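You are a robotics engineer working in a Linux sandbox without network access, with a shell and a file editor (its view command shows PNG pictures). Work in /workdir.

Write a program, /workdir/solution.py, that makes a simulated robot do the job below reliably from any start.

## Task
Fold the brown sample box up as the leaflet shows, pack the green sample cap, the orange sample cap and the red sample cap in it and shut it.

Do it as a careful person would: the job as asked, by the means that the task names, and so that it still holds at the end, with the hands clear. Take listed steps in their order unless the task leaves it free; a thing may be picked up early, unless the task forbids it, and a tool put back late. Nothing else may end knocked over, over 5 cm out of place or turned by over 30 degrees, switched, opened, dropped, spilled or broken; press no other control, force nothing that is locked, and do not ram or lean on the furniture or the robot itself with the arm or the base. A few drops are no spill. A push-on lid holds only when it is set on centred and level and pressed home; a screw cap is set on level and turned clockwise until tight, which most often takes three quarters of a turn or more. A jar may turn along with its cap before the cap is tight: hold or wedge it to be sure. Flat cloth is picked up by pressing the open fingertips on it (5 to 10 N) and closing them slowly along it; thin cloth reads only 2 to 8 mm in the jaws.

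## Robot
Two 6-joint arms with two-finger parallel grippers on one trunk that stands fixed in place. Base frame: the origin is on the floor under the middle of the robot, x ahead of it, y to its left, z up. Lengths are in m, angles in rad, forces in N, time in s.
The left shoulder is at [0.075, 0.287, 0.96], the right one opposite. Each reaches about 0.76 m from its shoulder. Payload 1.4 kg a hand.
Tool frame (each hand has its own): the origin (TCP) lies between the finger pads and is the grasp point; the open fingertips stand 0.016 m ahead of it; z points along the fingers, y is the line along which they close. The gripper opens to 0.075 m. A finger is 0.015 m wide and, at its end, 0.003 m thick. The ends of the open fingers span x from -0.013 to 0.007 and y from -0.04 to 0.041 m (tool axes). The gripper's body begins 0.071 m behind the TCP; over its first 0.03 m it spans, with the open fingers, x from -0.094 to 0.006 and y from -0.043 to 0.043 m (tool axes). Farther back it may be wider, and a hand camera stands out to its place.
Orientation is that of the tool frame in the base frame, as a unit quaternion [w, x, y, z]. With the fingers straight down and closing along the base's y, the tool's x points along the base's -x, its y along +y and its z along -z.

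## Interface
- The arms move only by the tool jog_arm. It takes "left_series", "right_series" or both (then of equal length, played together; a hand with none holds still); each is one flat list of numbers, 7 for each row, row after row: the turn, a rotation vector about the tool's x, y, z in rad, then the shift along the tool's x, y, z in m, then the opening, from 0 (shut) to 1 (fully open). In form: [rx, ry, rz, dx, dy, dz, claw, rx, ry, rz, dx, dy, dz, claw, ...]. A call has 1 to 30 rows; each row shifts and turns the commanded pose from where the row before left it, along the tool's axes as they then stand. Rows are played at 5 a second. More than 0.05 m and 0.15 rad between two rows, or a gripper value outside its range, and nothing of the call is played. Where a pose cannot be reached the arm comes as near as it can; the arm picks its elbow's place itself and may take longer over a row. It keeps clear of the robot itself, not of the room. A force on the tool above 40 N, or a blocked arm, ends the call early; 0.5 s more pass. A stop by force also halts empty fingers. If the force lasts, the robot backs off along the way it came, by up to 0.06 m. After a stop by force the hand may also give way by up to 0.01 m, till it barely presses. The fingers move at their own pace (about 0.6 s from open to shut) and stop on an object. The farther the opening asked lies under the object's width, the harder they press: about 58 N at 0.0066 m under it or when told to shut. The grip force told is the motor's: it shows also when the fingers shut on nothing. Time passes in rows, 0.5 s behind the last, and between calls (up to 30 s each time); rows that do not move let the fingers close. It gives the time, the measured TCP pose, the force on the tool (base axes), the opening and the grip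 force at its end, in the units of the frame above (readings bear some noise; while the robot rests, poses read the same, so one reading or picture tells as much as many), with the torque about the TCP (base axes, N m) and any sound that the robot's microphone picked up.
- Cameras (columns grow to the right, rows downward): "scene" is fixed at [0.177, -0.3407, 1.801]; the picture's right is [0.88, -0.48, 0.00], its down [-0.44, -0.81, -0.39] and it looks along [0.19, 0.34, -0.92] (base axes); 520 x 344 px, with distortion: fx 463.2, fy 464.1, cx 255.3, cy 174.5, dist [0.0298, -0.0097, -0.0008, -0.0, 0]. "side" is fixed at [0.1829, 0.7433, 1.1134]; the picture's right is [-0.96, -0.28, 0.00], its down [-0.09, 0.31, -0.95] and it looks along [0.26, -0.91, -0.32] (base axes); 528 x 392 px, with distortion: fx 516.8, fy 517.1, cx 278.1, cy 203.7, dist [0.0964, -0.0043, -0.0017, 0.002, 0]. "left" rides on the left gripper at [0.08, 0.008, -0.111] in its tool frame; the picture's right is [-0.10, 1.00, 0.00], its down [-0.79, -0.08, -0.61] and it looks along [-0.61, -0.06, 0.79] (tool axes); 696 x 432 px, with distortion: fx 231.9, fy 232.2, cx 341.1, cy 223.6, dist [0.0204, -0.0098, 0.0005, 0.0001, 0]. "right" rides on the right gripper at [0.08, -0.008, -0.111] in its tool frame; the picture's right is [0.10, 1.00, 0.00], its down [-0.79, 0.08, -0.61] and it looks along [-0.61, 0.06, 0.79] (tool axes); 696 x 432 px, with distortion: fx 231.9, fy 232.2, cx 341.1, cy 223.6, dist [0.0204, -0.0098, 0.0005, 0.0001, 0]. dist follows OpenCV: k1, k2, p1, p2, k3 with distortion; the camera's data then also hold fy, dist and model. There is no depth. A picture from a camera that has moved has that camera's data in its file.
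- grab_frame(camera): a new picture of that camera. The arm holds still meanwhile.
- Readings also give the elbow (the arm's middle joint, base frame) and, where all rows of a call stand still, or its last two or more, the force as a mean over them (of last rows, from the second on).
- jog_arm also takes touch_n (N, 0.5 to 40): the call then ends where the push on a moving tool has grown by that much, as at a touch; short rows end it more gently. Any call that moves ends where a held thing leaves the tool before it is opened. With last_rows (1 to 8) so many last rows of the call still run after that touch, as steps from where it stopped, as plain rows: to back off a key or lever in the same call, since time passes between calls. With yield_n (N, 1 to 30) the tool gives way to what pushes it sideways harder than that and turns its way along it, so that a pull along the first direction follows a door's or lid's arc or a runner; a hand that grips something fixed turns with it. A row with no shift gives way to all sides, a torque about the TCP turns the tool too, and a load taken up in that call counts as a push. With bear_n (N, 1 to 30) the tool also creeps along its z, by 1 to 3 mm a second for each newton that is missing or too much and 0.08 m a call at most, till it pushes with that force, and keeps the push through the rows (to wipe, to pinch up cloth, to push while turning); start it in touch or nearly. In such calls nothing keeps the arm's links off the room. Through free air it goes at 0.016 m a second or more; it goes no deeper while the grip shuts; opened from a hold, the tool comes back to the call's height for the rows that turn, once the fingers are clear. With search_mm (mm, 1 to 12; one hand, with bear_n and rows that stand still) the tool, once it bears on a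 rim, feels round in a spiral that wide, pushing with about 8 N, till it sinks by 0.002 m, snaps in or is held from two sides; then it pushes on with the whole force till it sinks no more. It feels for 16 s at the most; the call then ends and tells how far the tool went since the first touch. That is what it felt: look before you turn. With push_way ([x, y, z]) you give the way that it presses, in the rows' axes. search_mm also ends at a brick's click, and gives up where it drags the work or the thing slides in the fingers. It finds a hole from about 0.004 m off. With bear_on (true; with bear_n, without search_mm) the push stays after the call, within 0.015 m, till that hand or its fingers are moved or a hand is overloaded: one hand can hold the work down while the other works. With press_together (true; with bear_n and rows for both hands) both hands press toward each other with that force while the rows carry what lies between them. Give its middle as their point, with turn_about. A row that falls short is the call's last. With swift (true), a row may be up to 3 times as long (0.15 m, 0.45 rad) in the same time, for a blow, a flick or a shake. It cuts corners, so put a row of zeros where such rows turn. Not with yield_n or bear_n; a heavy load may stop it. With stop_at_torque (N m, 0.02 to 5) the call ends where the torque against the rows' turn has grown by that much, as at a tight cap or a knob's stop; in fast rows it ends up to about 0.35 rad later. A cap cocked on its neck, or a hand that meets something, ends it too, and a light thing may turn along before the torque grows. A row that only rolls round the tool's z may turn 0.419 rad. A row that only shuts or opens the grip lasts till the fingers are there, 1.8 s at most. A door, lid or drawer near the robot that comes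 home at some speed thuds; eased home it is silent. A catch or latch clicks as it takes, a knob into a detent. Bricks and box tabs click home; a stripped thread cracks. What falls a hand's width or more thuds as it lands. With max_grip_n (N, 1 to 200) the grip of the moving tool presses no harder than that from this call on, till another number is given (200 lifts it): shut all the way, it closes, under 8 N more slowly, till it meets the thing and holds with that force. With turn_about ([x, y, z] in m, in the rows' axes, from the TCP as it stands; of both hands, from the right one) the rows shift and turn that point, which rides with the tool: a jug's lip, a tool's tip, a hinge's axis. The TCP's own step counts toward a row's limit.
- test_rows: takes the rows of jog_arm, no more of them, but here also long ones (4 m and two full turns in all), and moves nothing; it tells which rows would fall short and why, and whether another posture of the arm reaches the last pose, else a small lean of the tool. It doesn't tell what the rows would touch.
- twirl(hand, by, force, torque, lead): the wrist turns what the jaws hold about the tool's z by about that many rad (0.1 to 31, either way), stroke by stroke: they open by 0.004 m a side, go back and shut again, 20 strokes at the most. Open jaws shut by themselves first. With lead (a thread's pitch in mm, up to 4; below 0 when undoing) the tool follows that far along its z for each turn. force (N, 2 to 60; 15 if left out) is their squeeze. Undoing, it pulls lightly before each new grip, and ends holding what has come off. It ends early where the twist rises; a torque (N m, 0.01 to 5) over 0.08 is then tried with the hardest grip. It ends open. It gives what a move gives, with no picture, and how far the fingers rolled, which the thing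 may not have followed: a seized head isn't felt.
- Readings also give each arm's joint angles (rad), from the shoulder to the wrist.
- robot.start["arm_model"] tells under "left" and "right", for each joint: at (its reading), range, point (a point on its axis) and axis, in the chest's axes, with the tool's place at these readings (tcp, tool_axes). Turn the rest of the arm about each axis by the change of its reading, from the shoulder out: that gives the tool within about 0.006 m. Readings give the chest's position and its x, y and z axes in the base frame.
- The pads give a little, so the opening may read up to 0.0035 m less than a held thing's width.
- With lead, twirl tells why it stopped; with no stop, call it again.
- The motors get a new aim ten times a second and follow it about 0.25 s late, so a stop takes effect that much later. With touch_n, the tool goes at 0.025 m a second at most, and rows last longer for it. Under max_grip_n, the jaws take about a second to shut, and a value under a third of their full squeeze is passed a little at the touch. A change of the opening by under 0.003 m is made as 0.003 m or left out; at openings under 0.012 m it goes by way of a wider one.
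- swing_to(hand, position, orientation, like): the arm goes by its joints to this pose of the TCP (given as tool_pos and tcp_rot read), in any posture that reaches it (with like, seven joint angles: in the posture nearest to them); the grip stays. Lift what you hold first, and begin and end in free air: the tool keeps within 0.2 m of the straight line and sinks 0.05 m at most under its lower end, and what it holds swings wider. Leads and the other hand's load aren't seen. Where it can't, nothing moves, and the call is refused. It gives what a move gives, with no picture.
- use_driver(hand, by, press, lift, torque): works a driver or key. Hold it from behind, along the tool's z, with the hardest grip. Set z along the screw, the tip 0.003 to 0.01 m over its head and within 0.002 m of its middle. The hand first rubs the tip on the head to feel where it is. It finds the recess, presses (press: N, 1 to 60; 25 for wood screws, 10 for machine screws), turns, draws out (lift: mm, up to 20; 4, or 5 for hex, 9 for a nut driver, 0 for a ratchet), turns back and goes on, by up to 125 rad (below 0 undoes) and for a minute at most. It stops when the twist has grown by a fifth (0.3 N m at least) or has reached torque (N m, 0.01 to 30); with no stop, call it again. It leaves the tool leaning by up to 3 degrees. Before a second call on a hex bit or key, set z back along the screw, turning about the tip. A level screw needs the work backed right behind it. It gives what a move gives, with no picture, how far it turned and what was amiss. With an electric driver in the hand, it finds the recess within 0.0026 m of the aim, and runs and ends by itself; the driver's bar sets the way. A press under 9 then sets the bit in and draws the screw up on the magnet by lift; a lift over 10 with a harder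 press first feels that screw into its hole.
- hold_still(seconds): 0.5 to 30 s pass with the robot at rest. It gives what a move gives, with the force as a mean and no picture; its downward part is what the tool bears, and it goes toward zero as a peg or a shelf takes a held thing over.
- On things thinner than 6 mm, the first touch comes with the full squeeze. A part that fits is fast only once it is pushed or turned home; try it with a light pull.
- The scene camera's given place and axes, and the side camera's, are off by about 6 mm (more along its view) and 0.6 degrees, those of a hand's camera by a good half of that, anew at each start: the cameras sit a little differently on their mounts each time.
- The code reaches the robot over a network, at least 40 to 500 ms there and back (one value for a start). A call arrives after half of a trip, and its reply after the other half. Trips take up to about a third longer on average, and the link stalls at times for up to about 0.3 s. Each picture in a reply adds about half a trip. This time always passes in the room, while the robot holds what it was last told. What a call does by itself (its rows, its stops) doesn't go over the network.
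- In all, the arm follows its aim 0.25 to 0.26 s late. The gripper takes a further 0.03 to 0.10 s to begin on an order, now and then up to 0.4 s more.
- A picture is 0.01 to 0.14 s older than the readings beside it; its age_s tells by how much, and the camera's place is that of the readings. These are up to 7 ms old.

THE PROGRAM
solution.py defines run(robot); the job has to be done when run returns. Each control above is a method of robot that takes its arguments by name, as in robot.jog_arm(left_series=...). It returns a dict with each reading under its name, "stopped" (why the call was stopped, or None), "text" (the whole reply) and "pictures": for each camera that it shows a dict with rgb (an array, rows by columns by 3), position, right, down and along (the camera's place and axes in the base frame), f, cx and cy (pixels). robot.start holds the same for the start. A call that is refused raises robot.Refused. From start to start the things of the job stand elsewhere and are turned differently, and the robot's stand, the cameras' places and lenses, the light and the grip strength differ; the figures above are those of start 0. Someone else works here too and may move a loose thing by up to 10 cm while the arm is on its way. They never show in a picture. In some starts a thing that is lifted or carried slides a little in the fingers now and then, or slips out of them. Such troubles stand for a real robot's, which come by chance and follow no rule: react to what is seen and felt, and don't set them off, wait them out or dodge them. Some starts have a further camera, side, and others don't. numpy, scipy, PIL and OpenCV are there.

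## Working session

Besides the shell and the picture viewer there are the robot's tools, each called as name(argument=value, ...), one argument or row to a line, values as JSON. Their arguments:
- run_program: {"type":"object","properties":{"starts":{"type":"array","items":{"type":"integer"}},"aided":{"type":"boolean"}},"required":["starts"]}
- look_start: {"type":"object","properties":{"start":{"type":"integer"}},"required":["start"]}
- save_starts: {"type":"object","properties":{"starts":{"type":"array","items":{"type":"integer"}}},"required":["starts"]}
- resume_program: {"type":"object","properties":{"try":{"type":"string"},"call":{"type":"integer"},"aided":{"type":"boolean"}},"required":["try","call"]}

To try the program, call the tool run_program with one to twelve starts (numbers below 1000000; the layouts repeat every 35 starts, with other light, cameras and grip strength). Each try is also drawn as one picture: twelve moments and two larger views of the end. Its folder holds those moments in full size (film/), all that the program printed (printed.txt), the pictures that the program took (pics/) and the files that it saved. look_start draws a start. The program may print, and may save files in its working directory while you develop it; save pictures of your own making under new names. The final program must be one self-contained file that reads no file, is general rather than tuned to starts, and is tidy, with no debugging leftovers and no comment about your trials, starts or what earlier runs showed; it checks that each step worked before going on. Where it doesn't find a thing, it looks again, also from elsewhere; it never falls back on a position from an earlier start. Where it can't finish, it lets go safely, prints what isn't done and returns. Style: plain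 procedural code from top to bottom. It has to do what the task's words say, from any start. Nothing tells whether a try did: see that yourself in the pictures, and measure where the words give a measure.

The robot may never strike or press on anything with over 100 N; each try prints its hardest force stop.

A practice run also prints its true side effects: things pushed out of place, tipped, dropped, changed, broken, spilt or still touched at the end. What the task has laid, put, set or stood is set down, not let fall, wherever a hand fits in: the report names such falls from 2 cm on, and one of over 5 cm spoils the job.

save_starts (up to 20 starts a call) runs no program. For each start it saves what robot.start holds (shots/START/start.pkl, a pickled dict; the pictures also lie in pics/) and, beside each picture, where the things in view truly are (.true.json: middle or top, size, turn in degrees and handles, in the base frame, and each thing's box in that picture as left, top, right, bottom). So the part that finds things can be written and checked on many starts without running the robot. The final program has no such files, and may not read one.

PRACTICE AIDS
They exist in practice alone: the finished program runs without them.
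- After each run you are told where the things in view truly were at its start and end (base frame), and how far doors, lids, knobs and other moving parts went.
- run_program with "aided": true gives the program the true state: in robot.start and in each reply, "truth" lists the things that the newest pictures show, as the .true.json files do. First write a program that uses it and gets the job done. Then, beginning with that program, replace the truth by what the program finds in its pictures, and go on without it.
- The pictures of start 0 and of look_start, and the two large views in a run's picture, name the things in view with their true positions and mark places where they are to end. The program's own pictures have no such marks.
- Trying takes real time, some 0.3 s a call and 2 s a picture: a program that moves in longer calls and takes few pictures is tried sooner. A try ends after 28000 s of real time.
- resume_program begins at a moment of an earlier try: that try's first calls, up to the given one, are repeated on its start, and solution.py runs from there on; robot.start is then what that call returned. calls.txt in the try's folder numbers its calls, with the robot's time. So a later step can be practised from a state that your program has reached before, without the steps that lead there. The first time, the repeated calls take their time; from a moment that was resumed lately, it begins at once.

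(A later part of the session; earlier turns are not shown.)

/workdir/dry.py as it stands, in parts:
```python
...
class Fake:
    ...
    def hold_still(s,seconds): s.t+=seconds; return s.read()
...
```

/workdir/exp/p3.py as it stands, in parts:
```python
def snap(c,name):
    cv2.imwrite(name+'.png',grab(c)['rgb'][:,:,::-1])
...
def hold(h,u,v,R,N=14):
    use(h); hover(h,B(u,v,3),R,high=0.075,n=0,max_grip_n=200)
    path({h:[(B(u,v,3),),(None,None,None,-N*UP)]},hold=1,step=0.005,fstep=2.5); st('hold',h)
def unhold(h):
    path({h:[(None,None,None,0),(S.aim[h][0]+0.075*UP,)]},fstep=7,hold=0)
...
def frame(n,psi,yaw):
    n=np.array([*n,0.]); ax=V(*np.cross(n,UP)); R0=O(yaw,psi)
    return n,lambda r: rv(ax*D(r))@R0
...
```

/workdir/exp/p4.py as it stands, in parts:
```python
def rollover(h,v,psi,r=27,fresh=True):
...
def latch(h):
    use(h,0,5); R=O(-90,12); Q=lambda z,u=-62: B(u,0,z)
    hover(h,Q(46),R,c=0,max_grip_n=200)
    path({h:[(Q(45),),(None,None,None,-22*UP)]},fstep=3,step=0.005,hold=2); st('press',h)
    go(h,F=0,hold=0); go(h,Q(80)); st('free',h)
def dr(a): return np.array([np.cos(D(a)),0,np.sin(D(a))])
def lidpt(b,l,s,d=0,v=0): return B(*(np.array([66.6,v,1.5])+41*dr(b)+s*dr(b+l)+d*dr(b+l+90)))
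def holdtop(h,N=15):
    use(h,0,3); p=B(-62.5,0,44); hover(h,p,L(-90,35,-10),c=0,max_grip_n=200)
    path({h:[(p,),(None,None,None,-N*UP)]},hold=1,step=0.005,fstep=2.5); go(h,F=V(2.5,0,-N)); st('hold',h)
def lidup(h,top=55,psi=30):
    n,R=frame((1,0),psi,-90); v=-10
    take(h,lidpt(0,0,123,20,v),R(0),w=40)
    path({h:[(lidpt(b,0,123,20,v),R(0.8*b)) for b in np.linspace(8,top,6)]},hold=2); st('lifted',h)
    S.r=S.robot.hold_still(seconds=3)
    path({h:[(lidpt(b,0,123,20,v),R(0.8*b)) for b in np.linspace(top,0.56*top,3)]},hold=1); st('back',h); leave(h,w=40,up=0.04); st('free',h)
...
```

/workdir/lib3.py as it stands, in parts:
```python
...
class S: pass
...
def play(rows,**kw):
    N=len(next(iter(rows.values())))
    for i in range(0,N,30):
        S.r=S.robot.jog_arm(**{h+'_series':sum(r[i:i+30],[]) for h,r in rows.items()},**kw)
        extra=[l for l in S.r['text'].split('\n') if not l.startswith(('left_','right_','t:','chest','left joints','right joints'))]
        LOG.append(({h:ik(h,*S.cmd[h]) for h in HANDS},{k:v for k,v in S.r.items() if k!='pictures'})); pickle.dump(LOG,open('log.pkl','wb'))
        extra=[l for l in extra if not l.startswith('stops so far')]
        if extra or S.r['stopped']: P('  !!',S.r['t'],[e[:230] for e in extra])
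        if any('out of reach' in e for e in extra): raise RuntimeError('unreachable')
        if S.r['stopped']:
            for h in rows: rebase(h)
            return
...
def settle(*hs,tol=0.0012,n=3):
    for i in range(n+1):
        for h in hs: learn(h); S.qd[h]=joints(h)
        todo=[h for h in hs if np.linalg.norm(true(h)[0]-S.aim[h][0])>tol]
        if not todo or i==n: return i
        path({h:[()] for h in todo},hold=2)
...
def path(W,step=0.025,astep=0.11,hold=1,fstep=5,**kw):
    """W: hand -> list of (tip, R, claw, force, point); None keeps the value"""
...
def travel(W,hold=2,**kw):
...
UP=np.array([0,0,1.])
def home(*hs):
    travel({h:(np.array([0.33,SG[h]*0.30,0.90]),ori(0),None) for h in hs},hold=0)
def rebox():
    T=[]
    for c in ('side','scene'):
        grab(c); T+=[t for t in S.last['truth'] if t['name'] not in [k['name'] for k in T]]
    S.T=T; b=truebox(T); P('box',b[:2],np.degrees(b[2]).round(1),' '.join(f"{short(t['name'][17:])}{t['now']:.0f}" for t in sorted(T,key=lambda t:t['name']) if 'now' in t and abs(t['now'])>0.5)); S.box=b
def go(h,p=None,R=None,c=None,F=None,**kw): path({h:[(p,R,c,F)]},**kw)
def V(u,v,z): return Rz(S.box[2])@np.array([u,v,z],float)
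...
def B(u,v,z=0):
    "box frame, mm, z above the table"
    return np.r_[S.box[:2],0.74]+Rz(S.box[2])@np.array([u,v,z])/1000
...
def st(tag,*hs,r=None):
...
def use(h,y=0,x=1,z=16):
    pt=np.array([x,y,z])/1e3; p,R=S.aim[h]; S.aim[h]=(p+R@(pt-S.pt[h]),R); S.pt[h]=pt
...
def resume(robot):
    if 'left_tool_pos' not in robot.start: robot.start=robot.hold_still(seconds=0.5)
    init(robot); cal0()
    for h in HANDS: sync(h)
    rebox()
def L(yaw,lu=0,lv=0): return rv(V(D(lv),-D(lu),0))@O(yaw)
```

View /workdir/start0/pics/000_scene.png

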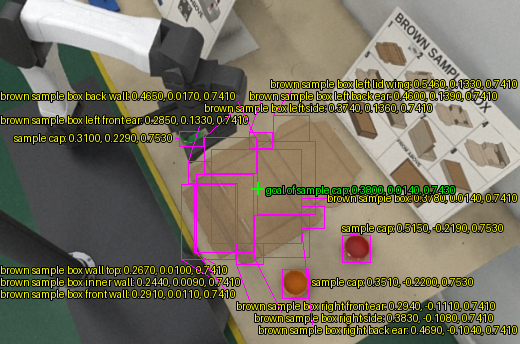

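```bash
cd /workdir && cat show.sh last.sh callat.sh mk.sh; cat dry.py; cat vis.py; cat fit0.py; cat cal.py; ls runs | tail -5; ls runs/043_start0 runs/043_start0/film; nproc; free -g
```

```text
#!/bin/bash
date +%H:%M; cat $(./last.sh)/out.txt | sed 's/ [LR]BE[0-9]*//g; s/ [LR]FE[0-9]*//g; s/ [LR]S[89][0-9]//g; s/ r\[[^]]*\] w/ w/; s/  */ /g' | cut -c1-170
#!/bin/bash
ls -d /workdir/runs/* | sort | tail -1
#!/bin/bash
# last call of run $1 (number) that ends at or before time $2
awk -v t=$2 '$2+0<=t+0.5{l=$0}END{print l}' runs/$(printf %03d $1)_*/calls.txt
#!/bin/bash
cat "$@" > /workdir/solution.py
"dry run of solution.py with an ideal robot: reach and clearances.  dry.py x y yawdeg"
import sys,numpy as np
src=open('solution.py').read().replace("OUT=open('out.txt','w')","OUT=open('/dev/null','w')").replace("pickle.dump(LOG,open('log.pkl','wb'))","pass")
G={'__name__':'dry'}; exec(src,G)
fk,ik,rv,m2q,q2m,Rz,Ry,S=[G[k] for k in 'fk ik rv m2q q2m Rz Ry S'.split()]
def spheres(h,q,w):
    p,R=fk(h,q); L=[(x,y,-90,22) for x in(-75,-44,-13) for y in(-24,24)]+[(88,0,-111,32),(40,0,-115,12),(-44,0,-130,35),(-44,0,-166,40)]
    L+=[(x,s*(w/2+t),z,r) for s in(1,-1) for x,t,z,r in((-2,0,4,8),(-10,0,-18,14),(-22,-4,-48,22))]
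    C=[p+R@np.array(l[:3])/1e3 for l in L]; r=[l[3]/1e3 for l in L]
    s=G['SG'][h]; A=Rz(-s*q[0]); e=np.array([0.06,0.3*s,0.96])+A@[0.02,0,0]+A@Ry(q[1])@[0,0,0.264]; j4=e+A@Ry(q[1]+q[2]-np.pi/2)@[0.245,0,0.06]
    for t in np.linspace(0,1,6): C.append(j4+(e-j4)*t); r.append(0.04)
    return np.array(C),np.array(r)
def pts(h,q):
    p,R=fk(h,q); s=G['SG'][h]; A=Rz(-s*q[0]); e=np.array([0.06,0.3*s,0.96])+A@[0.02,0,0]+A@Ry(q[1])@[0,0,0.264]; j4=e+A@Ry(q[1]+q[2]-np.pi/2)@[0.245,0,0.06]
    return np.array([p+R@np.array(l)/1e3 for l in ((-20,0,-45),(-80,0,-86),(-10,0,-86),(80,0,-111),(-44,0,-120),(-44,0,-166))]+[j4])
RB=np.array([44,51,35,28,40,45,45])/1e3; RA=np.array([25,23,22,0,54,67,45])/1e3
def body(k): return (np.linalg.norm(np.maximum(np.c_[k[:,0]-0.154,np.abs(k[:,1])-0.373,k[:,2]-0.842],0),axis=1)-RB).min()
class Fake:
    def __init__(s):
        s.q={h:ik(h,np.array([0.33,G['SG'][h]*0.3,0.92]),G['RD']) for h in G['HANDS']}; s.c={h:fk(h,q) for h,q in s.q.items()}; s.w={h:0 for h in s.q}; s.t=0; s.start=s.read(); s.reset()
    def reset(s): s.m={'arms':1,'plate':1,'table':1,'joint':9}
    def read(s):
        r={'t':s.t,'text':'','stopped':None,'truth':[],'pictures':{}}
        for h,q in s.q.items():
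            p,R=fk(h,q); r.update({h+'_tool_pos':p,h+'_tcp_rot':m2q(R),h+'_joint angles':np.insert(q,2,0),h+'_gripper_width':max(0.003,s.w[h]*0.075),h+'_force':np.zeros(3)})
        return r
    def jog_arm(s,**kw):
        rows={h:np.reshape(kw[h+'_series'],(-1,7)) for h in s.q if h+'_series' in kw}
        for i in range(len(next(iter(rows.values())))):
            s.t+=0.2
            for h,r in rows.items():
                p,R=s.c[h]; s.c[h]=(p+R@r[i,3:6],R@rv(r[i,:3])); s.w[h]=r[i,6]; qc=ik(h,*s.c[h])
                if qc is None: print('   unreachable row'); continue
                s.q[h]=np.clip(s.q[h],qc-G['BAND'],qc+G['BAND']); s.m['joint']=min(s.m['joint'],G['margin'](h,*s.c[h]))
            (A,a),(B,b)=[spheres(h,s.q[h]+S.dq[h],s.w[h]*75) for h in s.q]
            K=[pts(h,s.q[h]) for h in s.q]
            s.m['arms']=min(s.m['arms'],(np.linalg.norm(A[:,None]-B,axis=2)-a[:,None]-b).min(),(np.linalg.norm(K[0][:,None]-K[1],axis=2)-RA[:,None]-RA).min())
            for C,r,k in ((A,a,K[0]),(B,b,K[1])):
                s.m['plate']=min(s.m['plate'],body(k),(np.hypot(C[:,0]-0.05,C[:,1])-0.03-r).min()); s.m['table']=min(s.m['table'],(C[:10,2]-0.74-r[:10]).min())
        s.t+=1.2; return s.read()
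    def swing_to(s,hand,position,orientation): s.c[hand]=(np.array(position),q2m(orientation)); s.q[hand]=ik(hand,*s.c[hand]); return s.read()
    def hold_still(s,seconds): s.t+=seconds; return s.read()
F=Fake()
def st(tag,*hs,**k):
    m=F.m; print(f"{tag:10s} t{F.t:.0f} arms {m['arms']*1e3:.0f} plate {m['plate']*1e3:.0f} table {m['table']*1e3:.0f} joint {np.degrees(m['joint']):.0f}"+('  <<<' if min(m['arms'],m['plate'],m['table'])<0.01 or m['joint']<0.07 else '')) if '-v' in sys.argv or min(m['arms']-0.012,m['plate'],m['table'])<0.015 or m['joint']<0.1 else 0; F.reset()
a=[float(x) for x in sys.argv[1:4]]
G.update(st=st,grab=lambda c:None,snap=lambda *a:None,rebox=lambda:None,truebox=lambda t:np.array([a[0],a[1],np.radians(a[2])]),DRY=True)
_r=G['init']
def init(r): _r(r); S.box=np.array([a[0],a[1],np.radians(a[2])])
G['init']=init
try: G['run'](F); st('end'); print('dry ok',round(F.t))
except RuntimeError as e:
    import traceback; print([f'{f.name}:{f.lineno}' for f in traceback.extract_tb(e.__traceback__)][1:-2],e)
import numpy as np, cv2, json
from PIL import Image
def loadpic(f):
    f=f.replace('.png','')
    d=json.load(open(f+'.json')); d={k:(np.array(v) if isinstance(v,list) else v) for k,v in d.items()}
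    d['rgb']=np.array(Image.open(f+'.png').convert('RGB')); return d
def campose(pic):
    R=np.array([pic['right'],pic['down'],pic['along']]).T
    U,_,Vt=np.linalg.svd(R); return np.array(pic['position'],float),U@Vt
def project(pic,P,pose=None):
    p,R=pose or campose(pic)
    X=(np.asarray(P)-p)@R; z=np.maximum(X[...,2],1e-3); x=X[...,0]/z; y=X[...,1]/z
    k1,k2,p1,p2,k3=pic['dist']; r2=np.minimum(x*x+y*y,4); g=1+k1*r2+k2*r2*r2+k3*r2**3
    return np.stack([pic['f']*(x*g+2*p1*x*y+p2*(r2+2*x*x))+pic['cx'],pic['fy']*(y*g+p1*(r2+2*y*y)+2*p2*x*y)+pic['cy']],-1)
def ortho(pic,c,yaw,z=0.743,res=0.0005,ur=(-0.18,0.29),vr=(-0.17,0.17),pose=None):
    u,v=np.meshgrid(np.arange(*ur,res),np.arange(vr[1],vr[0],-res))
    P=np.stack([c[0]+u*np.cos(yaw)-v*np.sin(yaw),c[1]+u*np.sin(yaw)+v*np.cos(yaw),0*u+z],-1)
    m=project(pic,P,pose).astype(np.float32)
    return cv2.remap(pic['rgb'],m[...,0],m[...,1],cv2.INTER_CUBIC)
from vis import *
from scipy.spatial.transform import Rotation as Rot
from scipy.optimize import least_squares
from scipy.ndimage import map_coordinates, gaussian_filter1d
HALF=[(-154.5,0),(-154.5,38.5),(-157.5,40.5),(-157.5,72.5),(-154.5,74.5),(-154.5,97),(-114.5,97),None,(-116,104.5),(-116,131),(-100,141),(-63.2,141),(-63.2,142.5),(63.2,142.5),(63.2,141),(92,141),(110,130.5),(110,104.5),None,(117,107.5),(127,118.5),(137,124.5),(149,129.5),(210.5,129.5),(222,97),(230.5,97),(230.5,91),(262.7,80),(262.7,0)]
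def samples(step=4):
    P=[];N=[]
    for a,b in zip(HALF[:-1],HALF[1:]):
        if a is None or b is None: continue
        a=np.array(a,float);b=np.array(b,float);L=np.linalg.norm(b-a)
        if L<6: continue
        t=(b-a)/L;n=np.array([-t[1],t[0]])
        for s in np.linspace(2,L-2,max(2,int(L/step))):
            for m in (1,-1):
                P.append((a+t*s)*[1,m]);N.append(n*[1,m])
    return np.array(P)/1000,np.array(N)
def toworld(P,c,yaw,z):
    return np.stack([c[0]+P[...,0]*np.cos(yaw)-P[...,1]*np.sin(yaw),c[1]+P[...,0]*np.sin(yaw)+P[...,1]*np.cos(yaw),0*P[...,0]+z],-1)
def feat(pic):
    I=cv2.GaussianBlur(pic['rgb'].astype(np.float32),(0,0),0.7)
    return I
def fitcam(pic,c,yaw,pose=None,rs=(16,10,6,4,3,3)):
    P,N=samples(); I=feat(pic); p0,R0=pose or campose(pic)
    W=toworld(P,c,yaw,0.743); W2=toworld(P+N*0.001,c,yaw,0.743); T=toworld(P+N[:,::-1]*[1,-1]*0.001,c,yaw,0.743)
    F=(I[...,0]-I[...,1])/(I.mean(2)+40)
    L=I.mean(2)
    x=np.zeros(6)
    def pz(x): return p0+x[:3],Rot.from_rotvec(x[3:]).as_matrix()@R0
    for r in rs:
        a=project(pic,W,pz(x)); t=project(pic,T,pz(x))-a; n=t[:,::-1]*[1,-1]; n/=np.linalg.norm(n,axis=1,keepdims=True)+1e-9
        n*=np.sign(((project(pic,W2,pz(x))-a)*n).sum(1))[:,None]
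        s=np.arange(-r-3,r+3.01,0.5); Q=a[:,None]+n[:,None]*s[None,:,None]
        f=map_coordinates(F,[Q[...,1],Q[...,0]],order=1,cval=np.nan); l=map_coordinates(L,[Q[...,1],Q[...,0]],order=1,cval=np.nan)
        g=-gaussian_filter1d(f,2,axis=1,order=1)[:,6:-6]; ok=np.isfinite(g).all(1); g=np.nan_to_num(g); k=g.argmax(1)
        ok&=(g.max(1)>0.006)&(k>0)&(k<g.shape[1]-1)&(np.nan_to_num(l[:,0])>80)&(np.nan_to_num(l[:,-1])>80)
        tgt=a+n*s[6:-6][k][:,None]
        res=lambda x: np.r_[((project(pic,W[ok],pz(x))-tgt[ok])*n[ok]).sum(1),x[:3]/0.02,x[3:]/0.1]
        sol=least_squares(res,x,loss='soft_l1',f_scale=max(0.5,r/6),x_scale=0.01); x=sol.x
    return pz(x),np.median(np.abs(sol.fun)),ok.sum()
if __name__=='__main__':
    import glob
    c=(0.378,0.014);yaw=np.radians(2.1)
    O=[];M=[]
    for f in sorted(glob.glob('runs/004_start0/pics/*.png')):
        pic=loadpic(f); pose,e,n=fitcam(pic,c,yaw); p0,R0=campose(pic)
        print(f[-13:],n,round(e,2),np.round((pose[0]-p0)*1e3,1),np.round(np.degrees(Rot.from_matrix(pose[1]@R0.T).as_rotvec()),2))
        if any(k in f for k in('037','040','042','045','047','000_left')):
            o=ortho(pic,c,yaw,pose=pose,res=0.0005)
            for m in(1,-1):
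              for a,b in zip(HALF[:-1],HALF[1:]):
                if a and b and m==1: cv2.line(o,(int((a[0]+180)*2*16),int((170-m*a[1])*2*16)),(int((b[0]+180)*2*16),int((170-m*b[1])*2*16)),(255,0,0),1,shift=4)
            O.append(o)
    Image.fromarray(np.vstack([np.hstack(O[:2]),np.hstack(O[2:4]),np.hstack(O[4:6])])).save('v/m.png')
exec(open('lib0.py').read())
from fit0 import *
import fit0
GEO={'front wall':(-87.4,0),'back wall':(87.1,0),'inner wall':(-134.5,0),'left back ear':(86.6,121.9),'right back ear':(86.6,-121.9),'left front ear':(-89,122),'right front ear':(-89,-122),'left side':(0,122.1),'right side':(0,-122.1),'wall top':(-111.2,0),'lid':(169.3,0),'left lid wing':(171.7,112.3),'right lid wing':(171.7,-112.3)}
def truepose(truth):
    A=[(0,0)];B=[t['centre'][:2] for t in truth if t['name']=='brown sample box']
    for t in truth:
        n=t['name'][17:]
        if n in GEO: A.append(GEO[n]);B.append(t['centre'][:2])
    A=np.array(A)/1e3;B=np.array(B); a=A-A.mean(0);b=B-B.mean(0)
    y=np.arctan2((a[:,0]*b[:,1]-a[:,1]*b[:,0]).sum(),(a*b).sum())
    return B.mean(0)-Rz(y)[:2,:2]@A.mean(0),y
def matches(pic,c,yaw,pose,r):
    P,N=samples(); I=feat(pic)
    W=toworld(P,c,yaw,0.743); W2=toworld(P+N*0.001,c,yaw,0.743); T=toworld(P+N[:,::-1]*[1,-1]*0.001,c,yaw,0.743)
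    F=(I[...,0]-I[...,1])/(I.mean(2)+40); L=I.mean(2)
    a=project(pic,W,pose); t=project(pic,T,pose)-a; n=t[:,::-1]*[1,-1]; n/=np.linalg.norm(n,axis=1,keepdims=True)+1e-9
    n*=np.sign(((project(pic,W2,pose)-a)*n).sum(1))[:,None]
    s=np.arange(-r-3,r+3.01,0.5); Q=a[:,None]+n[:,None]*s[None,:,None]
    f=map_coordinates(F,[Q[...,1],Q[...,0]],order=1,cval=np.nan); l=map_coordinates(L,[Q[...,1],Q[...,0]],order=1,cval=np.nan)
    g=-gaussian_filter1d(f,2,axis=1,order=1)[:,6:-6]; ok=np.isfinite(g).all(1); g=np.nan_to_num(g); k=g.argmax(1)
    ok&=(g.max(1)>0.006)&(k>0)&(k<g.shape[1]-1)&(np.nan_to_num(l[:,0])>80)&(np.nan_to_num(l[:,-1])>80)&(((W-pose[0])@pose[1])[:,2]>0.03)
    k=np.clip(k,1,g.shape[1]-2); i=np.arange(len(k)); d=0.25*(g[i,k+1]-g[i,k-1])/np.maximum(2*g[i,k]-g[i,k+1]-g[i,k-1],1e-9)
    tgt=a+n*(s[6:-6][k]+np.clip(d,-.5,.5))[:,None]
    return W[ok],tgt[ok],n[ok]
CAMR={'left':rv([-0.4963,-0.5477,1.6016]),'right':rv([-0.5335,-0.4838,1.4154])}
CAMP={'left':np.array([0.0804,0.0078,-0.111]),'right':np.array([0.0804,-0.0079,-0.111])}
if __name__=='__main__':
  for st in (0,17,5):
    start,log=pickle.load(open(f'runs/005_start{st}/log.pkl','rb')); c,yaw=truepose(start['truth'])
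    for h in ('left','right'):
        L=[(np.delete(r[h+'_joint angles'],2),pic,r) for hh,r,pic,cmd in log if hh==h and pic is not None]
        # joints at picture time from the camera pose
        Qs=[]
        for q,pic,r in L:
            p,R=campose(pic); Rt=R@CAMR[h].T; Qs.append(ik(h,p-Rt@CAMP[h],Rt))
        def pose(x,q):
            p,R=fk(h,q+x[:6]); return p+R@(CAMP[h]+x[6:9])+x[12:15],R@rv(x[9:12])@CAMR[h]
        x=np.zeros(15); sig=np.r_[[0.03]*6,[0.003]*3,[0.005]*3,[0.002]*3]
        for rr in (25,15,8,5):
            M=[matches(pic,c,yaw,pose(x,q),rr) for q,(_,pic,_) in zip(Qs,L)]
            f=lambda x: np.concatenate([((project(pic,W,pose(x,q))-t)*n).sum(1)*0.2 for q,(_,pic,_),(W,t,n) in zip(Qs,L,M)]+[x/sig])
            sol=least_squares(f,x,loss='soft_l1',f_scale=rr/25,x_scale=sig); x=sol.x
        print(st,h,'dq',np.round(np.degrees(x[:6]),2),'mount',np.round(x[6:9]*1e3,1),np.round(np.degrees(x[9:12]),2),'base',np.round(x[12:]*1e3,1),'res px',np.round(np.median(np.abs(sol.fun))*5,2))
        out=[]
        for q,(_,pic,_) in zip(Qs,L):
            p0,Rc=pose(x,q); y=np.zeros(6); pz=lambda y:(p0+y[:3],rv(y[3:])@Rc)
            for rr in (8,5,3,3):
                W,t,n=matches(pic,c,yaw,pz(y),rr)
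                sol=least_squares(lambda y: np.r_[((project(pic,W,pz(y))-t)*n).sum(1),y[:3]/0.01,y[3:]/0.03],y,loss='soft_l1',f_scale=0.5,x_scale=0.01); y=sol.x
            pt,Rt=fk(h,q+x[:6]); tip=pt+Rt@[0,0,0.016]; d=y[:3]+np.cross(y[3:],tip-p0)
            out.append(np.r_[d*1e3,np.degrees(y[3:]),len(W),np.median(np.abs(sol.fun))])
        out=np.array(out); print('   tip resid rms mm/deg',np.round(np.sqrt((out[out[:,6]>120,:6]**2).mean(0)),2),'px',np.round(np.median(out[:,7]),2), 'read-true tip', np.round(np.mean([(fk(h,q+x[:6])[0]+x[12:]-fk(h,q)[0])*1e3 for q in Qs],0),1), np.round(np.std([(fk(h,q+x[:6])[0]-fk(h,q)[0])*1e3 for q in Qs],0),1))
039_start0
040_start0
041_start0
042_start0
043_start0
runs/043_start0:
calls.txt
film
film.png
log.pkl
out.txt
pics
printed.txt
solution.py

runs/043_start0/film:
00_916s.png
01_916s.png
02_921s.png
03_921s.png
04_921s.png
05_971s.png
06_971s.png
07_979s.png
08_979s.png
09_979s.png
10_979s.png
11_979s.png
2
               total        used        free      shared  buff/cache   available
Mem:               3           0           3           0           0           3
Swap:              0           0           0
```

```bash
cd /workdir && cat runs/042_start0/out.txt | cut -c1-250; echo; cat runs/043_start0/out.txt | cut -c1-250
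```

```text
box [ 0.383 -0.003] 98.6 FW51 IW64 LBE83 LFE89 LLW90 LF88 RBE85 RLW89 WT54
hold       t933 r[-62.7   2.2  42.3] e[-0.2  2.2 -1.7] r[-0.4  0.1 -0.3] w0 g45 F[ 2. -4. 19.] FW49 IW67 LBE83 LFE90 LS90 LF88 RBE85 RS90 WT57 box[0. 0.] -0.4
take       t943 l[231.5  -9.   21.5] e[0.9 1.  0. ] r[ 0.2  0.1 -0.3] w2 g37 F[-0. -0.  2.] FW50 IW67 LFE95 LLW90 LS90 LF90 RLW89 RS90 WT57 box[0. 0.] -0.4
lifted     t946 l[150.  -10.8 152.3] e[ 5.7 -0.8  5. ] r[ 1.3  0.9 -0.9] w2 g37 F[-3.  6. -0.] BW41 FW51 IW67 LFE99 LLW90 LS90 lid14 LF79 RLW89 RS90 WT57 box[ 1. -0.] -0.4 z3 tilt2
back       t952 l[203.8  -4.7 103.9] e[6.6 5.3 1.2] r[1.9 1.1 0.4] w2 g37 F[ 2. -4.  0.] BW25 FW52 IW67 LFE98 LLW90 LS90 lid3 LF87 RLW89 RS90 WT57 box[3. 2.] 1.0 z2 tilt2
free       t954 l[179.2   6.6 136. ] e[-3.6 -3.4  1.9] r[-0.9 -0.7 -0.8] w40 g0 F[-0.  0. -2.] FW52 IW67 LBE84 LFE98 LLW90 LS90 LF87 RLW89 RS91 WT57 box[3. 2.] 1.0
behind     t961 l[187.3  -1.6  56.5] e[-0.2 -1.6  2.4] r[-0.2 -0.5 -0.1] w0 g42 F[-2.  2.  3.] BW11 FW52 IW67 LFE98 LLW90 LS91 lid-3 LF94 RLW89 RS91 WT57 box[ 2. -1.] -0.4
A60        t964 l[132.5  -2.1 123. ] e[-2.2 -2.1  9.5] r[-1.  -1.4 -1. ] w0 g42 F[-1.  1. -4.] BW13 FW52 IW67 LFE98 LLW90 LS91 lid-2 LF90 RLW89 RS91 WT57 box[ 2. -1.] -0.4
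A90        t966 l[ 67.2   1.5 139.5] e[-2.4  1.5  7. ] r[-1.  -1.1 -1.1] w0 g42 F[-2.  2. -1.] BW13 FW53 IW67 LBE84 LFE98 LLW90 LS91 lid-2 RBE86 RS91 WT57 box[ 2. -1.] -0.6
A120       t968 l[ 22.2   2.6 125. ] e[-2.   2.6  3.1] r[-1.1 -0.5 -0.8] w0 g42 F[-3.  3. -1.] BW13 FW53 IW67 LBE84 LFE98 LLW90 LS91 lid-2 RBE86 RS91 WT57 box[ 2. -1.] -0.6
A130       t971 l[ 10.3   1.5 114.8] e[-0.7  1.5  1.5] r[-0.6  0.1 -0.4] w0 g42 F[-4.  4.  0.] BW13 FW53 IW67 LBE84 LFE98 LS91 lid-2 RBE86 RFE98 RS91 WT57 box[ 2. -1.] -0.6
A140       t972 l[ -0.5   1.4 104.4] e[-0.1  1.4  1.7] r[-0.3  0.  -0.4] w0 g42 F[-3.  4. -0.] BW13 FW53 IW67 LBE84 LFE98 LS91 lid-2 RBE86 RFE98 RS91 WT57 box[ 2. -1.] -0.6
A150       t974 l[-7.6  2.5 89.2] e[ 2.2  2.5 -0.9] r[-0.3  0.3 -0.4] w0 g42 F[-3.  4.  1.] BW13 FW53 IW67 LBE84 LFE98 LS91 lid-2 RBE86 RFE98 RS91 WT57 box[ 2. -1.] -0.6
A160       t976 l[-12.9   2.   75.4] e[ 4.1  2.  -0.7] r[-0.   0.8 -0.3] w0 g42 F[-3.  5. -0.] BW13 FW53 IW67 LBE84 LFE98 LS91 lid-2 RBE86 RFE98 RS91 WT57 box[ 2. -1.] -0.6
A165       t979 l[-15.5   2.9  68. ] e[ 4.1  2.9 -0.7] r[ 0.2  0.7 -0.2] w0 g42 F[-3.  4.  0.] BW13 FW53 IW67 LBE84 LFE98 LS91 lid-2 RBE86 RFE98 RS91 WT57 box[ 2. -1.] -0.6
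A170       t980 l[-16.5   2.5  59.6] e[ 5.   2.5 -1.5] r[0.4 0.8 0. ] w0 g42 F[-3.  5.  1.] BW13 FW53 IW67 LBE84 LFE98 LS91 lid-2 RBE86 RFE98 RS91 WT57 box[ 2. -1.] -0.6
A175       t982 l[-18.    3.4  51.7] e[ 4.8  3.4 -1.7] r[ 0.2  1.  -0. ] w0 g42 F[-4.  4.  1.] BW13 FW53 IW67 LBE84 LFE98 LS91 lid-2 RBE86 RFE98 RS91 WT57 box[ 2. -1.] -0.6
A180       t984 l[-16.4   3.2  43.6] e[ 7.   3.2 -1.9] r[0.5 1.1 0.2] w0 g42 F[-4.  5.  0.] BW13 FW54 IW67 LBE84 LFE98 LS91 lid-2 RBE86 RFE98 RS91 WT57 box[ 2. -1.] -0.6
press      t986 l[-6.4 10.9 31.4] e[ 17.   10.9 -14.1] r[2.9 3.2 0.2] w0 g42 F[-1.  2.  1.] BW13 FW54 IW67 LBE84 LFE98 LS91 lid-2 RBE86 RFE98 RS91 WT57 box[ 2. -1.] -0.6
press      t988 l[11.2 24.8 12.7] e[ 34.6  24.8 -32.8] r[ 6.5  6.8 -0.1] w0 g42 F[0. 1. 1.] BW13 FW54 IW67 LBE84 LFE98 LS91 lid-2 RBE86 RFE98 RS91 WT57 box[ 2. -1.] -0.6
free       t998 l[-22.   -0.2 120.4] e[ 1.4 -0.2 -0.1] r[-0.1  0.3  0.3] w0 g42 F[ 0.  1. -2.] BW13 FW54 IW67 LBE84 LFE98 LS92 lid-2 RBE86 RFE97 RS92 WT57 box[ 2. -1.] -0.6
box [ 0.382 -0.002] 97.8 BW13 FW52 IW64 LBE84 LFE91 LLW90 lid-2 LF90 RBE86 RLW89 WT54

box [ 0.383 -0.003] 98.6 FW51 IW64 LBE83 LFE89 LLW90 LF88 RBE85 RLW89 WT54
hold       t930 l[ 27.7 -20.1   2.1] e[ 2.7  4.9 -0.9] r[-0.5  1.5 -0.3] w0 g45 F[-4.  2. 21.] FW51 IW64 LBE83 LFE89 LS88 RBE85 RFE89 RS88 WT54 box[-1. -0.] -0.4
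start      t937 r[-70.6   2.4  49.8] e[-0.6  2.4 -2.2] r[0.  0.6 0. ] w43 g0 F[-0.  0. -1.] FW51 IW64 LBE83 LFE89 LS88 RBE85 RFE89 RS88 WT54 box[-1. -0.] -0.4
level      t939 r[-29.5  -0.9  52.8] e[ 1.5 -0.9  4.8] r[ 1.3 -0.   0.7] w40 g0 F[-4. -4.  2.] FW87 IW64 LBE83 LFE89 LS88 RBE85 RFE89 RS88 WT54 box[-1. -0.] -0.4
down       t942 r[-39.8   3.5   2.4] e[ -2.1   3.5 -11.6] r[-0.   0.7 -0.2] w29 g0 F[-2. -1.  3.] FW86 IW86 LBE83 LFE89 LS89 RBE85 RFE89 RS89 WT66 box[-1. -0.] -0.4
  !! 944.2 ['stopped in row 5 (right hand): the held thing left the tool; the commanded pose is now the measured one']
in         t944 r[-58.1   1.9   3.3] e[0. 0. 0.] r[0. 0. 0.] w9 g6 F[-1.  1.  2.] FW90 IW109 LBE83 LFE90 LS89 RBE85 RFE90 RS89 WT71 box[-2. -0.] -0.4
squeezed   t946 r[-58.1   1.9   3.3] e[0. 0. 0.] r[0. 0. 0.] w8 g58 F[-1. -0.  0.] FW90 IW110 LBE83 LFE90 LS89 RBE85 RFE90 RS89 WT70 box[-2. -0.] -0.4
relaxed    t948 r[-58.3   2.4   3.3] e[-0.2  0.5 -0. ] r[-0.1  0.1 -0. ] w9 g13 F[-1. -1.  0.] FW90 IW109 LBE83 LFE90 LS89 RBE85 RFE90 RS89 WT71 box[-2. -0.] -0.4
pull       t950 r[-59.2   3.3   2.4] e[-1.1  1.3 -0.9] r[-0.2  0.1  0.1] w9 g13 F[ 0.  1. 11.] FW90 IW109 LBE83 LFE90 LS89 RBE85 RFE90 RS89 WT71 box[-2. -0.] -0.4
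pull       t952 r[-59.4   3.6   2.2] e[-1.3  1.7 -1.1] r[-0.3  0.2  0.1] w9 g13 F[ 1.  1. 17.] FW90 IW108 LBE83 LFE90 LS89 RBE85 RFE90 RS89 WT72 box[-2. -0.] -0.4
pull       t953 r[-59.6   4.1   1.8] e[-1.6  2.2 -1.5] r[-0.3  0.2  0.1] w9 g13 F[ 0.  1. 23.] FW90 IW107 LBE83 LFE90 LS89 RBE85 RFE90 RS89 WT74 box[-2. -0.] -0.4
free       t957 r[-59.7   8.1  63.9] e[-2.2 -6.   1.9] r[ 0.2 -1.2  0. ] w35 g0 F[-0. -1. -2.] FW90 IW104 LBE83 LFE90 LS89 RBE85 RFE90 RS89 WT74 box[-2. -0.] -0.4
  !! 967.4 ['heard: click, click']
press      t967 r[-63.9   2.5  42.6] e[-1.9  2.5 -2.4] r[-0.5  0.4  0. ] w0 g44 F[-2.  0. 23.] FW90 IW92 LBE83 LFE90 LS89 RBE85 RFE90 RS89 WT88 box[-2. -1.] -0.3
free       t971 r[-60.8  -3.6  83.5] e[ 1.2 -3.6  3.5] r[ 0.6 -0.8  0. ] w0 g44 F[ 0.  0. -1.] FW89 IW91 LBE83 LFE90 LS89 RBE85 RFE90 RS89 WT88 box[-2. -1.] -0.3
box [ 0.384 -0.005] 98.6 FW89 IW91 LBE83 LFE90 LLW90 LF88 RBE85 RLW89 WT88
```

View /workdir/runs/043_start0/film.png

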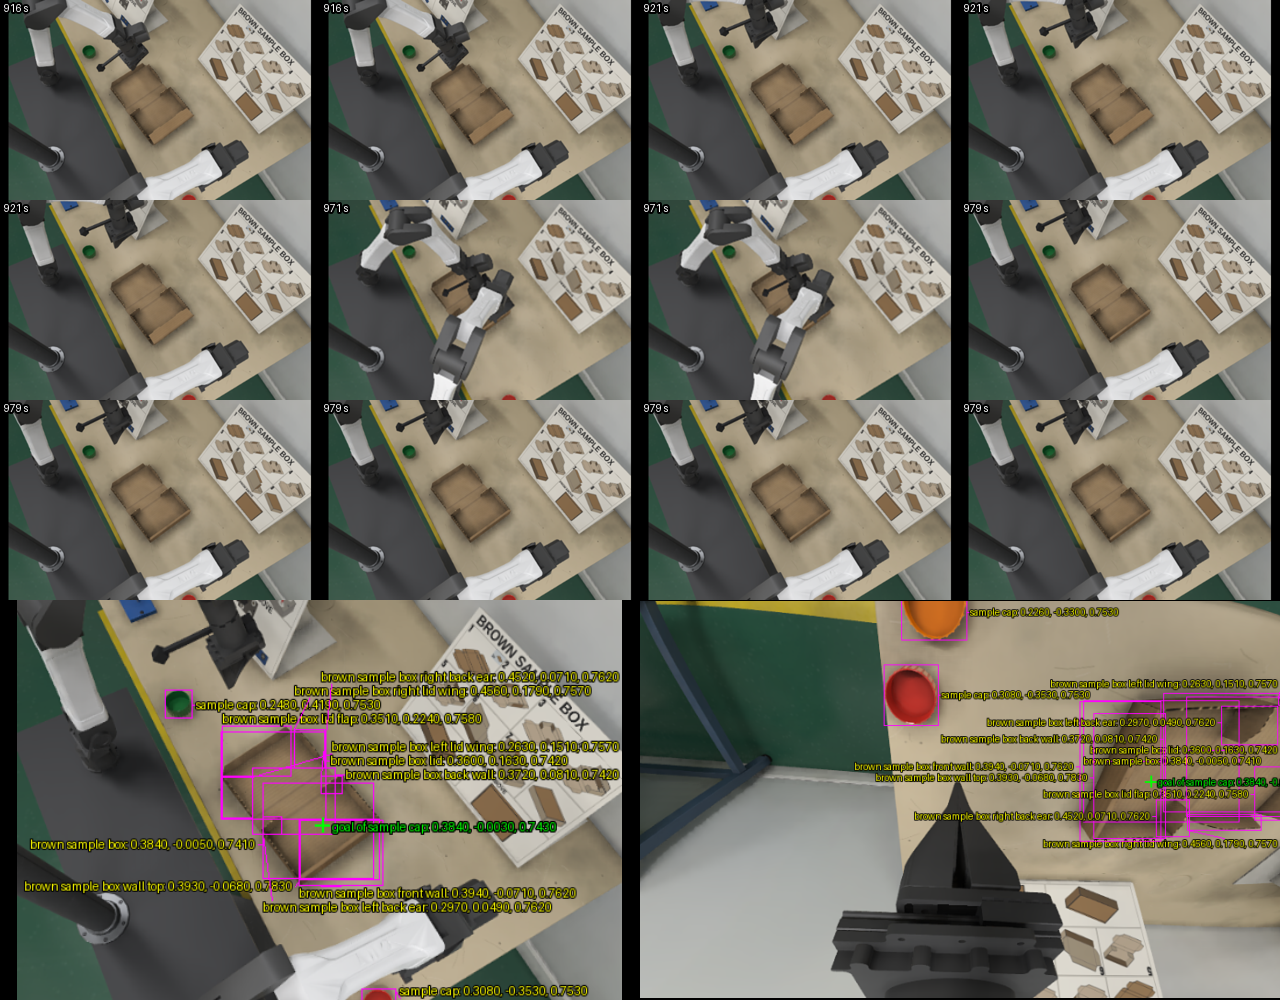

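```bash
cd /workdir && cat > exp/p5.py <<'EOF'
def lidwp(a,s=90,d=-3,F=1.5,psi=25,du=0):
    n,R=frame((1,0),psi,-90); b=min(a,90)
    return (lidpt(b,a-b,s,d)+V(du/1e3,0,0),R(-np.interp(a,[30,90,135,180],[62,52,30,10])),0,V(*dr(a+90))*F)
def lidunder(h):
    use(h,0,4); R=lidwp(0)[1]
    travel({h:(B(262,0,70),R,0)},hold=0,max_grip_n=200); go(h,B(255,0,13),step=0.015,hold=3); settle(h,n=1); st('behind',h)
    path({h:[(B(200,0,13),),lidwp(15),lidwp(30)]},step=0.012,hold=1); st('under',h)
def lidpush(h,A0,A1,step=15,**kw):
    for a in np.arange(A0,A1,step):
        path({h:[lidwp(x,**kw) for x in np.linspace(a,min(a+step,A1),4)[1:]]},hold=1,step=0.012); st(f'A{min(a+step,A1)}',h)
EOF
cat > exp/e34.py <<'EOF'
def run(robot):
    resume(robot)
    hold('left',25,-25,L(-110,-38,-8),N=16)
    rollover('right',0,12,fresh=False); latch('right'); home('right'); unhold('left'); home('left'); rebox()
    holdtop('right'); lidup('left'); lidunder('left'); lidpush('left',30,120,step=15); snap('side','a120'); lidpush('left',120,150,step=10); snap('side','a150'); snap('left','l150')
    go('right',F=0,hold=0); go('right',B(-110,0,70)); home('right'); st('alone','left'); snap('side','alone')
    lidpush('left',150,180,step=5); snap('side','a180')
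    go('left',F=-5*UP,hold=2); st('press','left'); go('left',F=-10*UP,hold=2); st('press','left'); snap('side','press'); S.r=S.robot.hold_still(seconds=8)
    unhold('left'); st('free','left'); home('left','right'); rebox()
EOF
./mk.sh lib3.py exp/p3.py exp/p4.py exp/p5.py exp/e34.py; python3 dry.py 0.383 -0.003 98.6
```

```text
hold       t9 arms 300 plate 88 table 8 joint 33  <<<
start      t14 arms 131 plate 88 table 8 joint 31  <<<
level      t17 arms 78 plate 88 table 8 joint 59  <<<
down       t20 arms 71 plate 88 table 8 joint 50  <<<
in         t22 arms 74 plate 88 table 8 joint 53  <<<
squeezed   t24 arms 81 plate 88 table 8 joint 54  <<<
relaxed    t26 arms 81 plate 88 table 8 joint 54  <<<
pull       t28 arms 81 plate 88 table 8 joint 54  <<<
pull       t30 arms 80 plate 88 table 8 joint 54  <<<
pull       t32 arms 80 plate 88 table 8 joint 55  <<<
free       t36 arms 80 plate 88 table 8 joint 43  <<<
press      t44 arms 82 plate 88 table 8 joint 37  <<<
free       t48 arms 82 plate 88 table 8 joint 40  <<<
hold       t66 arms 142 plate 88 table 8 joint 22  <<<
behind     t92 arms 185 plate 32 table 12 joint 24
under      t96 arms 268 plate 35 table 12 joint 20
dry ok 149
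```

resume_program(
  try="041_start0",
  call=423,
  aided=true,
)

```text
start 0: the program crashed; ended at 1022 s after 52 calls; force stops 0; side effects: sample pack roll is still touched; sample pack flap is still touched; picture: runs/044_start0/film.png
truly, at the start (base frame, m): brown sample box middle [0.378, 0.014, 0.741], turned -88.0 degrees; sample cap middle [0.31, 0.229, 0.753], turned -104.0 degrees; brown sample box inside top [0.38, 0.014, 0.743], turned -88.0 degrees; sample cap middle [0.351, -0.22, 0.753], turned 77.0 degrees; sample cap middle [0.515, -0.219, 0.753], turned 14.0 degrees; brown sample box left front ear middle [0.285, 0.133, 0.741], turned to 0.0 degrees (shut 90.0, open 0.0); brown sample box wall top middle [0.267, 0.01, 0.741], turned to -0.0 degrees (shut 90.0, open 0.0); brown sample box inner wall middle [0.244, 0.009, 0.741], turned to 0.0 degrees (shut 90.0, open 0.0); brown sample box front wall middle [0.291, 0.011, 0.741], turned to -0.0 degrees (shut 90.0, open 0.0); brown sample box left side middle [0.374, 0.136, 0.741], turned to 0.0 degrees (shut 90.0, open 0.0); brown sample box right front ear middle [0.294, -0.111, 0.741], turned to 0.0 degrees (shut 90.0, open 0.0); brown sample box left back ear middle [0.46, 0.139, 0.741], turned to 0.0 degrees (shut 90.0, open 0.0); brown sample box back wall middle [0.465, 0.017, 0.741], turned to -0.0 degrees (shut 90.0, open 0.0); brown sample box right side middle [0.383, -0.108, 0.741], turned to 0.0 degrees (shut 90.0, open 0.0); brown sample box right back ear middle [0.469, -0.104, 0.741], turned to 0.0 degrees (shut 90.0, open 0.0); brown sample box left lid wing middle [0.546, 0.133, 0.741], turned to 0.0 degrees (shut 90.0, open 0.0)
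truly, at the end (base frame, m): brown sample box middle [0.384, -0.003, 0.741], turned 8.0 degrees; sample cap middle [0.248, 0.419, 0.753], turned -133.0 degrees; brown sample box inside top [0.384, -0.002, 0.743], turned 8.0 degrees; sample cap middle [0.226, -0.33, 0.753], turned 57.0 degrees; sample cap middle [0.308, -0.353, 0.753], turned 5.0 degrees; brown sample box wall top middle [0.393, -0.065, 0.782], turned to 89.6 degrees (shut 90.0, open 0.0); brown sample box front wall middle [0.394, -0.069, 0.762], turned to 90.7 degrees (shut 90.0, open 0.0); brown sample box inner wall middle [0.393, -0.062, 0.762], turned to 89.4 degrees (shut 90.0, open 0.0); brown sample box lid middle [0.36, 0.164, 0.741], turned to -0.0 degrees (shut 90.0, open 0.0); brown sample box lid flap middle [0.352, 0.219, 0.757], turned to 110.2 degrees (shut 90.0, open 0.0); brown sample box right lid wing middle [0.456, 0.181, 0.757], turned to 89.3 degrees (shut 90.0, open 0.0); brown sample box left front ear middle [0.318, -0.076, 0.762], turned to 91.0 degrees (shut 90.0, open 0.0); brown sample box right front ear middle [0.468, -0.055, 0.762], turned to 91.0 degrees (shut 90.0, open 0.0); brown sample box back wall middle [0.372, 0.083, 0.741], turned to 0.0 degrees (shut 90.0, open 0.0); brown sample box left lid wing middle [0.263, 0.153, 0.757], turned to 89.9 degrees (shut 90.0, open 0.0); brown sample box left side middle [0.283, -0.018, 0.762], turned to 89.1 degrees (shut 90.0, open 0.0)
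truly, parts that move: brown sample box left front ear turns from 90 (shut) to 0 (open) degrees: 0 at the start, 0 to 91 on the way, 91 at the end; brown sample box wall top turns from 90 (shut) to 0 (open) degrees: -0 at the start, -0 to 89.7 on the way, 89.6 at the end; brown sample box inner wall turns from 90 (shut) to 0 (open) degrees: 0 at the start, 0 to 108.7 on the way, 89.4 at the end; brown sample box front wall turns from 90 (shut) to 0 (open) degrees: -0 at the start, -0 to 90.7 on the way, 90.7 at the end; brown sample box left side turns from 90 (shut) to 0 (open) degrees: 0 at the start, 0 to 89.3 on the way, 89.1 at the end; brown sample box right front ear turns from 90 (shut) to 0 (open) degrees: 0 at the start, 0 to 91 on the way, 91 at the end; brown sample box left back ear turns from 90 (shut) to 0 (open) degrees: 0 at the start, 0 to 83.3 on the way, 83.3 at the end; brown sample box back wall turns from 90 (shut) to 0 (open) degrees: -0 at the start, -0 to 0.1 on the way, 0 at the end
Traceback (most recent call last):
  File "solution.py", line 331, in run
    holdtop('right'); lidup('left'); lidunder('left'); lidpush('left',30,120,step=15); snap('side','a120'); lidpush('left',120,150,step=10); snap('side','a150'); snap('left','l150')
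                                     ~~~~~~~~^^^^^^^^
  File "solution.py", line 323, in lidunder
    path({h:[(B(200,0,13),),lidwp(15),lidwp(30)]},step=0.012,hold=1); st('under',h)
    ~~~~^^^^^^^^^^^^^^^^^^^^^^^^^^^^^^^^^^^^^^^^^^^^^^^^^^^^^^^^^^^^
  File "solution.py", line 116, in path
    play(rows,**kw)
    ~~~~^^^^^^^^^^^
  File "solution.py", line 85, in play
    if any('out of reach' in e for e in extra): raise RuntimeError('unreachable')
                                                ^^^^^^^^^^^^^^^^^^^^^^^^^^^^^^^^^
RuntimeError: unreachable
```

```bash
cd /workdir; cat $(./last.sh)/out.txt | sed 's/ r\[[^]]*\] w/ w/; s/  */ /g' | cut -c1-220
```

```text
box [ 0.383 -0.003] 98.6 FW51 IW64 LBE83 LFE89 LLW90 LF88 RBE85 RLW89 WT54
hold t930 l[ 26.8 -20.5 2. ] e[ 1.8 4.5 -1. ] w0 g45 F[-2. 2. 20.] FW51 IW64 LBE83 LFE89 LS88 RBE85 RFE89 RS88 WT54 box[-1. -0.] -0.2
start t937 r[-70. 2.8 51.1] e[ 0. 2.8 -0.9] w43 g0 F[-3. 0. 1.] FW51 IW64 LBE83 LFE89 LS88 RBE85 RFE89 RS88 WT54 box[-1. -0.] -0.4
level t939 r[-30.3 -1.8 49.7] e[ 0.7 -1.8 1.7] w40 g1 F[-5. -5. 1.] FW85 IW64 LBE83 LFE89 LS88 RBE85 RFE89 RS88 WT54 box[-1. -0.] -0.4
down t942 r[-39.6 2.9 2.5] e[ -1.9 2.9 -11.5] w30 g0 F[-0. -0. 3.] FW86 IW85 LBE83 LFE89 LS89 RBE85 RFE89 RS89 WT65 box[-1. -0.] -0.4
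 !! 944.4 ['stopped in row 5 (right hand): the held thing left the tool; the commanded pose is now the measured one']
in t944 r[-57.7 1.3 2.9] e[0. 0. 0.] w10 g4 F[-0. -0. 0.] FW90 IW108 LBE83 LFE90 LS89 RBE85 RFE90 RS89 WT72 box[-1. -0.] -0.4
squeezed t946 r[-57.4 1.5 2.9] e[0.4 0.2 0. ] w8 g58 F[-0. -0. 1.] FW90 IW109 LBE83 LFE90 LS89 RBE85 RFE90 RS89 WT72 box[-1. -0.] -0.4
relaxed t948 r[-57.5 1.8 2.9] e[ 0.3 0.4 -0. ] w9 g13 F[-0. -1. 0.] FW90 IW108 LBE83 LFE90 LS89 RBE85 RFE90 RS89 WT72 box[-1. -0.] -0.4
pull t950 r[-58.3 2.3 2.4] e[-0.6 0.9 -0.4] w9 g13 F[ 1. 0. 10.] FW90 IW108 LBE83 LFE90 LS89 RBE85 RFE90 RS89 WT72 box[-1. -0.] -0.4
pull t952 r[-58.5 2.7 1.7] e[-0.8 1.3 -1.2] w9 g13 F[-1. -0. 16.] FW90 IW107 LBE83 LFE90 LS89 RBE85 RFE90 RS89 WT73 box[-1. -0.] -0.4
pull t953 r[-59.3 3.3 1.2] e[-1.5 1.9 -1.7] w9 g12 F[-0. -0. 22.] FW90 IW106 LBE83 LFE90 LS89 RBE85 RFE90 RS89 WT74 box[-1. -0.] -0.4
free t957 r[-60.3 7.6 62.1] e[-3.2 -5.9 0.4] w35 g0 F[ 0. -1. -2.] FW90 IW104 LBE83 LFE90 LS89 RBE85 RFE90 RS89 WT75 box[-1. -0.] -0.4
 !! 967.4 ['heard: click, click']
press t967 r[-63.6 2.5 42.2] e[-1.6 2.5 -2.8] w0 g44 F[-1. -1. 23.] FW90 IW90 LBE83 LFE90 LS89 RBE85 RFE90 RS89 WT89 box[-1. -1.] -0.3
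free t971 r[-59.9 -4.1 82. ] e[ 2.1 -4.1 2. ] w0 g44 F[-2. 0. -1.] FW89 IW89 LBE83 LFE90 LS89 RBE85 RFE90 RS89 WT90 box[-1. -1.] -0.3
box [ 0.384 -0.0043] 98.7 FW89 IW89 LBE83 LFE90 LLW90 LF88 RBE85 RLW89 WT90
hold t991 r[-62.3 2.5 42.5] e[ 0.2 2.5 -1.5] w0 g44 F[ 1. -3. 18.] FW90 IW89 LBE83 LFE90 LS89 LF88 RBE85 RFE90 RS89 WT90 box[ 0. -0.] -0.3
take t1001 l[192.1 -42.3 39.1] e[-38.5 -32.3 17.6] w0 g11 F[0. 0. 2.] FW91 IW89 LFE91 LS89 LF88 RFE91 RLW89 RS89 WT90 box[ 0. -0.] -0.4
lifted t1004 l[137.7 -27.2 187.3] e[ -6.6 -17.2 39.9] w0 g11 F[-2. 5. -1.] FW91 IW89 LBE83 LFE91 LS89 RBE85 RFE91 RS89 WT90 box[ 0. -0.] -0.5
back t1010 l[179.5 -35.2 137.4] e[-17.7 -25.2 34.7] w0 g11 F[ 3. -3. 1.] FW91 IW89 LBE83 LFE91 LS89 LF88 RFE91 RLW89 RS89 WT90 box[ 0. -0.] -0.5
free t1012 l[169.5 -14.3 173. ] e[-13.2 -24.3 38.9] w40 g0 F[ 0. 1. -2.] FW91 IW89 LBE83 LFE91 LS89 LF88 RBE85 RFE91 RS89 WT90 box[ 0. -0.] -0.5
behind t1020 l[210.3 -34.8 36.9] e[-44.7 -34.8 23.9] w0 g44 F[ 1. -1. 0.] FW91 IW89 LFE91 LLW90 LS89 LF94 RFE91 RLW89 RS89 WT90 box[ 1. -1.] -0.4
 !! 1022.0 ['left hand out of reach, approached as far as the arm can: row 5 (row 5: joint 4 at its end (1 is at the shoulder); short by 0.011 m and 0.017 rad)']
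```

```bash
cd /workdir && sed -i 's/            for h in rows: rebase(h)/            for h in HANDS: rebase(h)/' lib3.py && ./mk.sh lib3.py exp/p3.py exp/p4.py exp/p5.py exp/e34.py; cat > show.sh <<'EOF'
#!/bin/bash
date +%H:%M; cat $(./last.sh)/out.txt | sed 's/ [LR]FE[0-9]*//g; s/ [LR]S[89][0-9]//g; s/ r\[[^]]*\] w/ w/; s/  */ /g' | cut -c1-190
EOF
```

```text
(no output)
```

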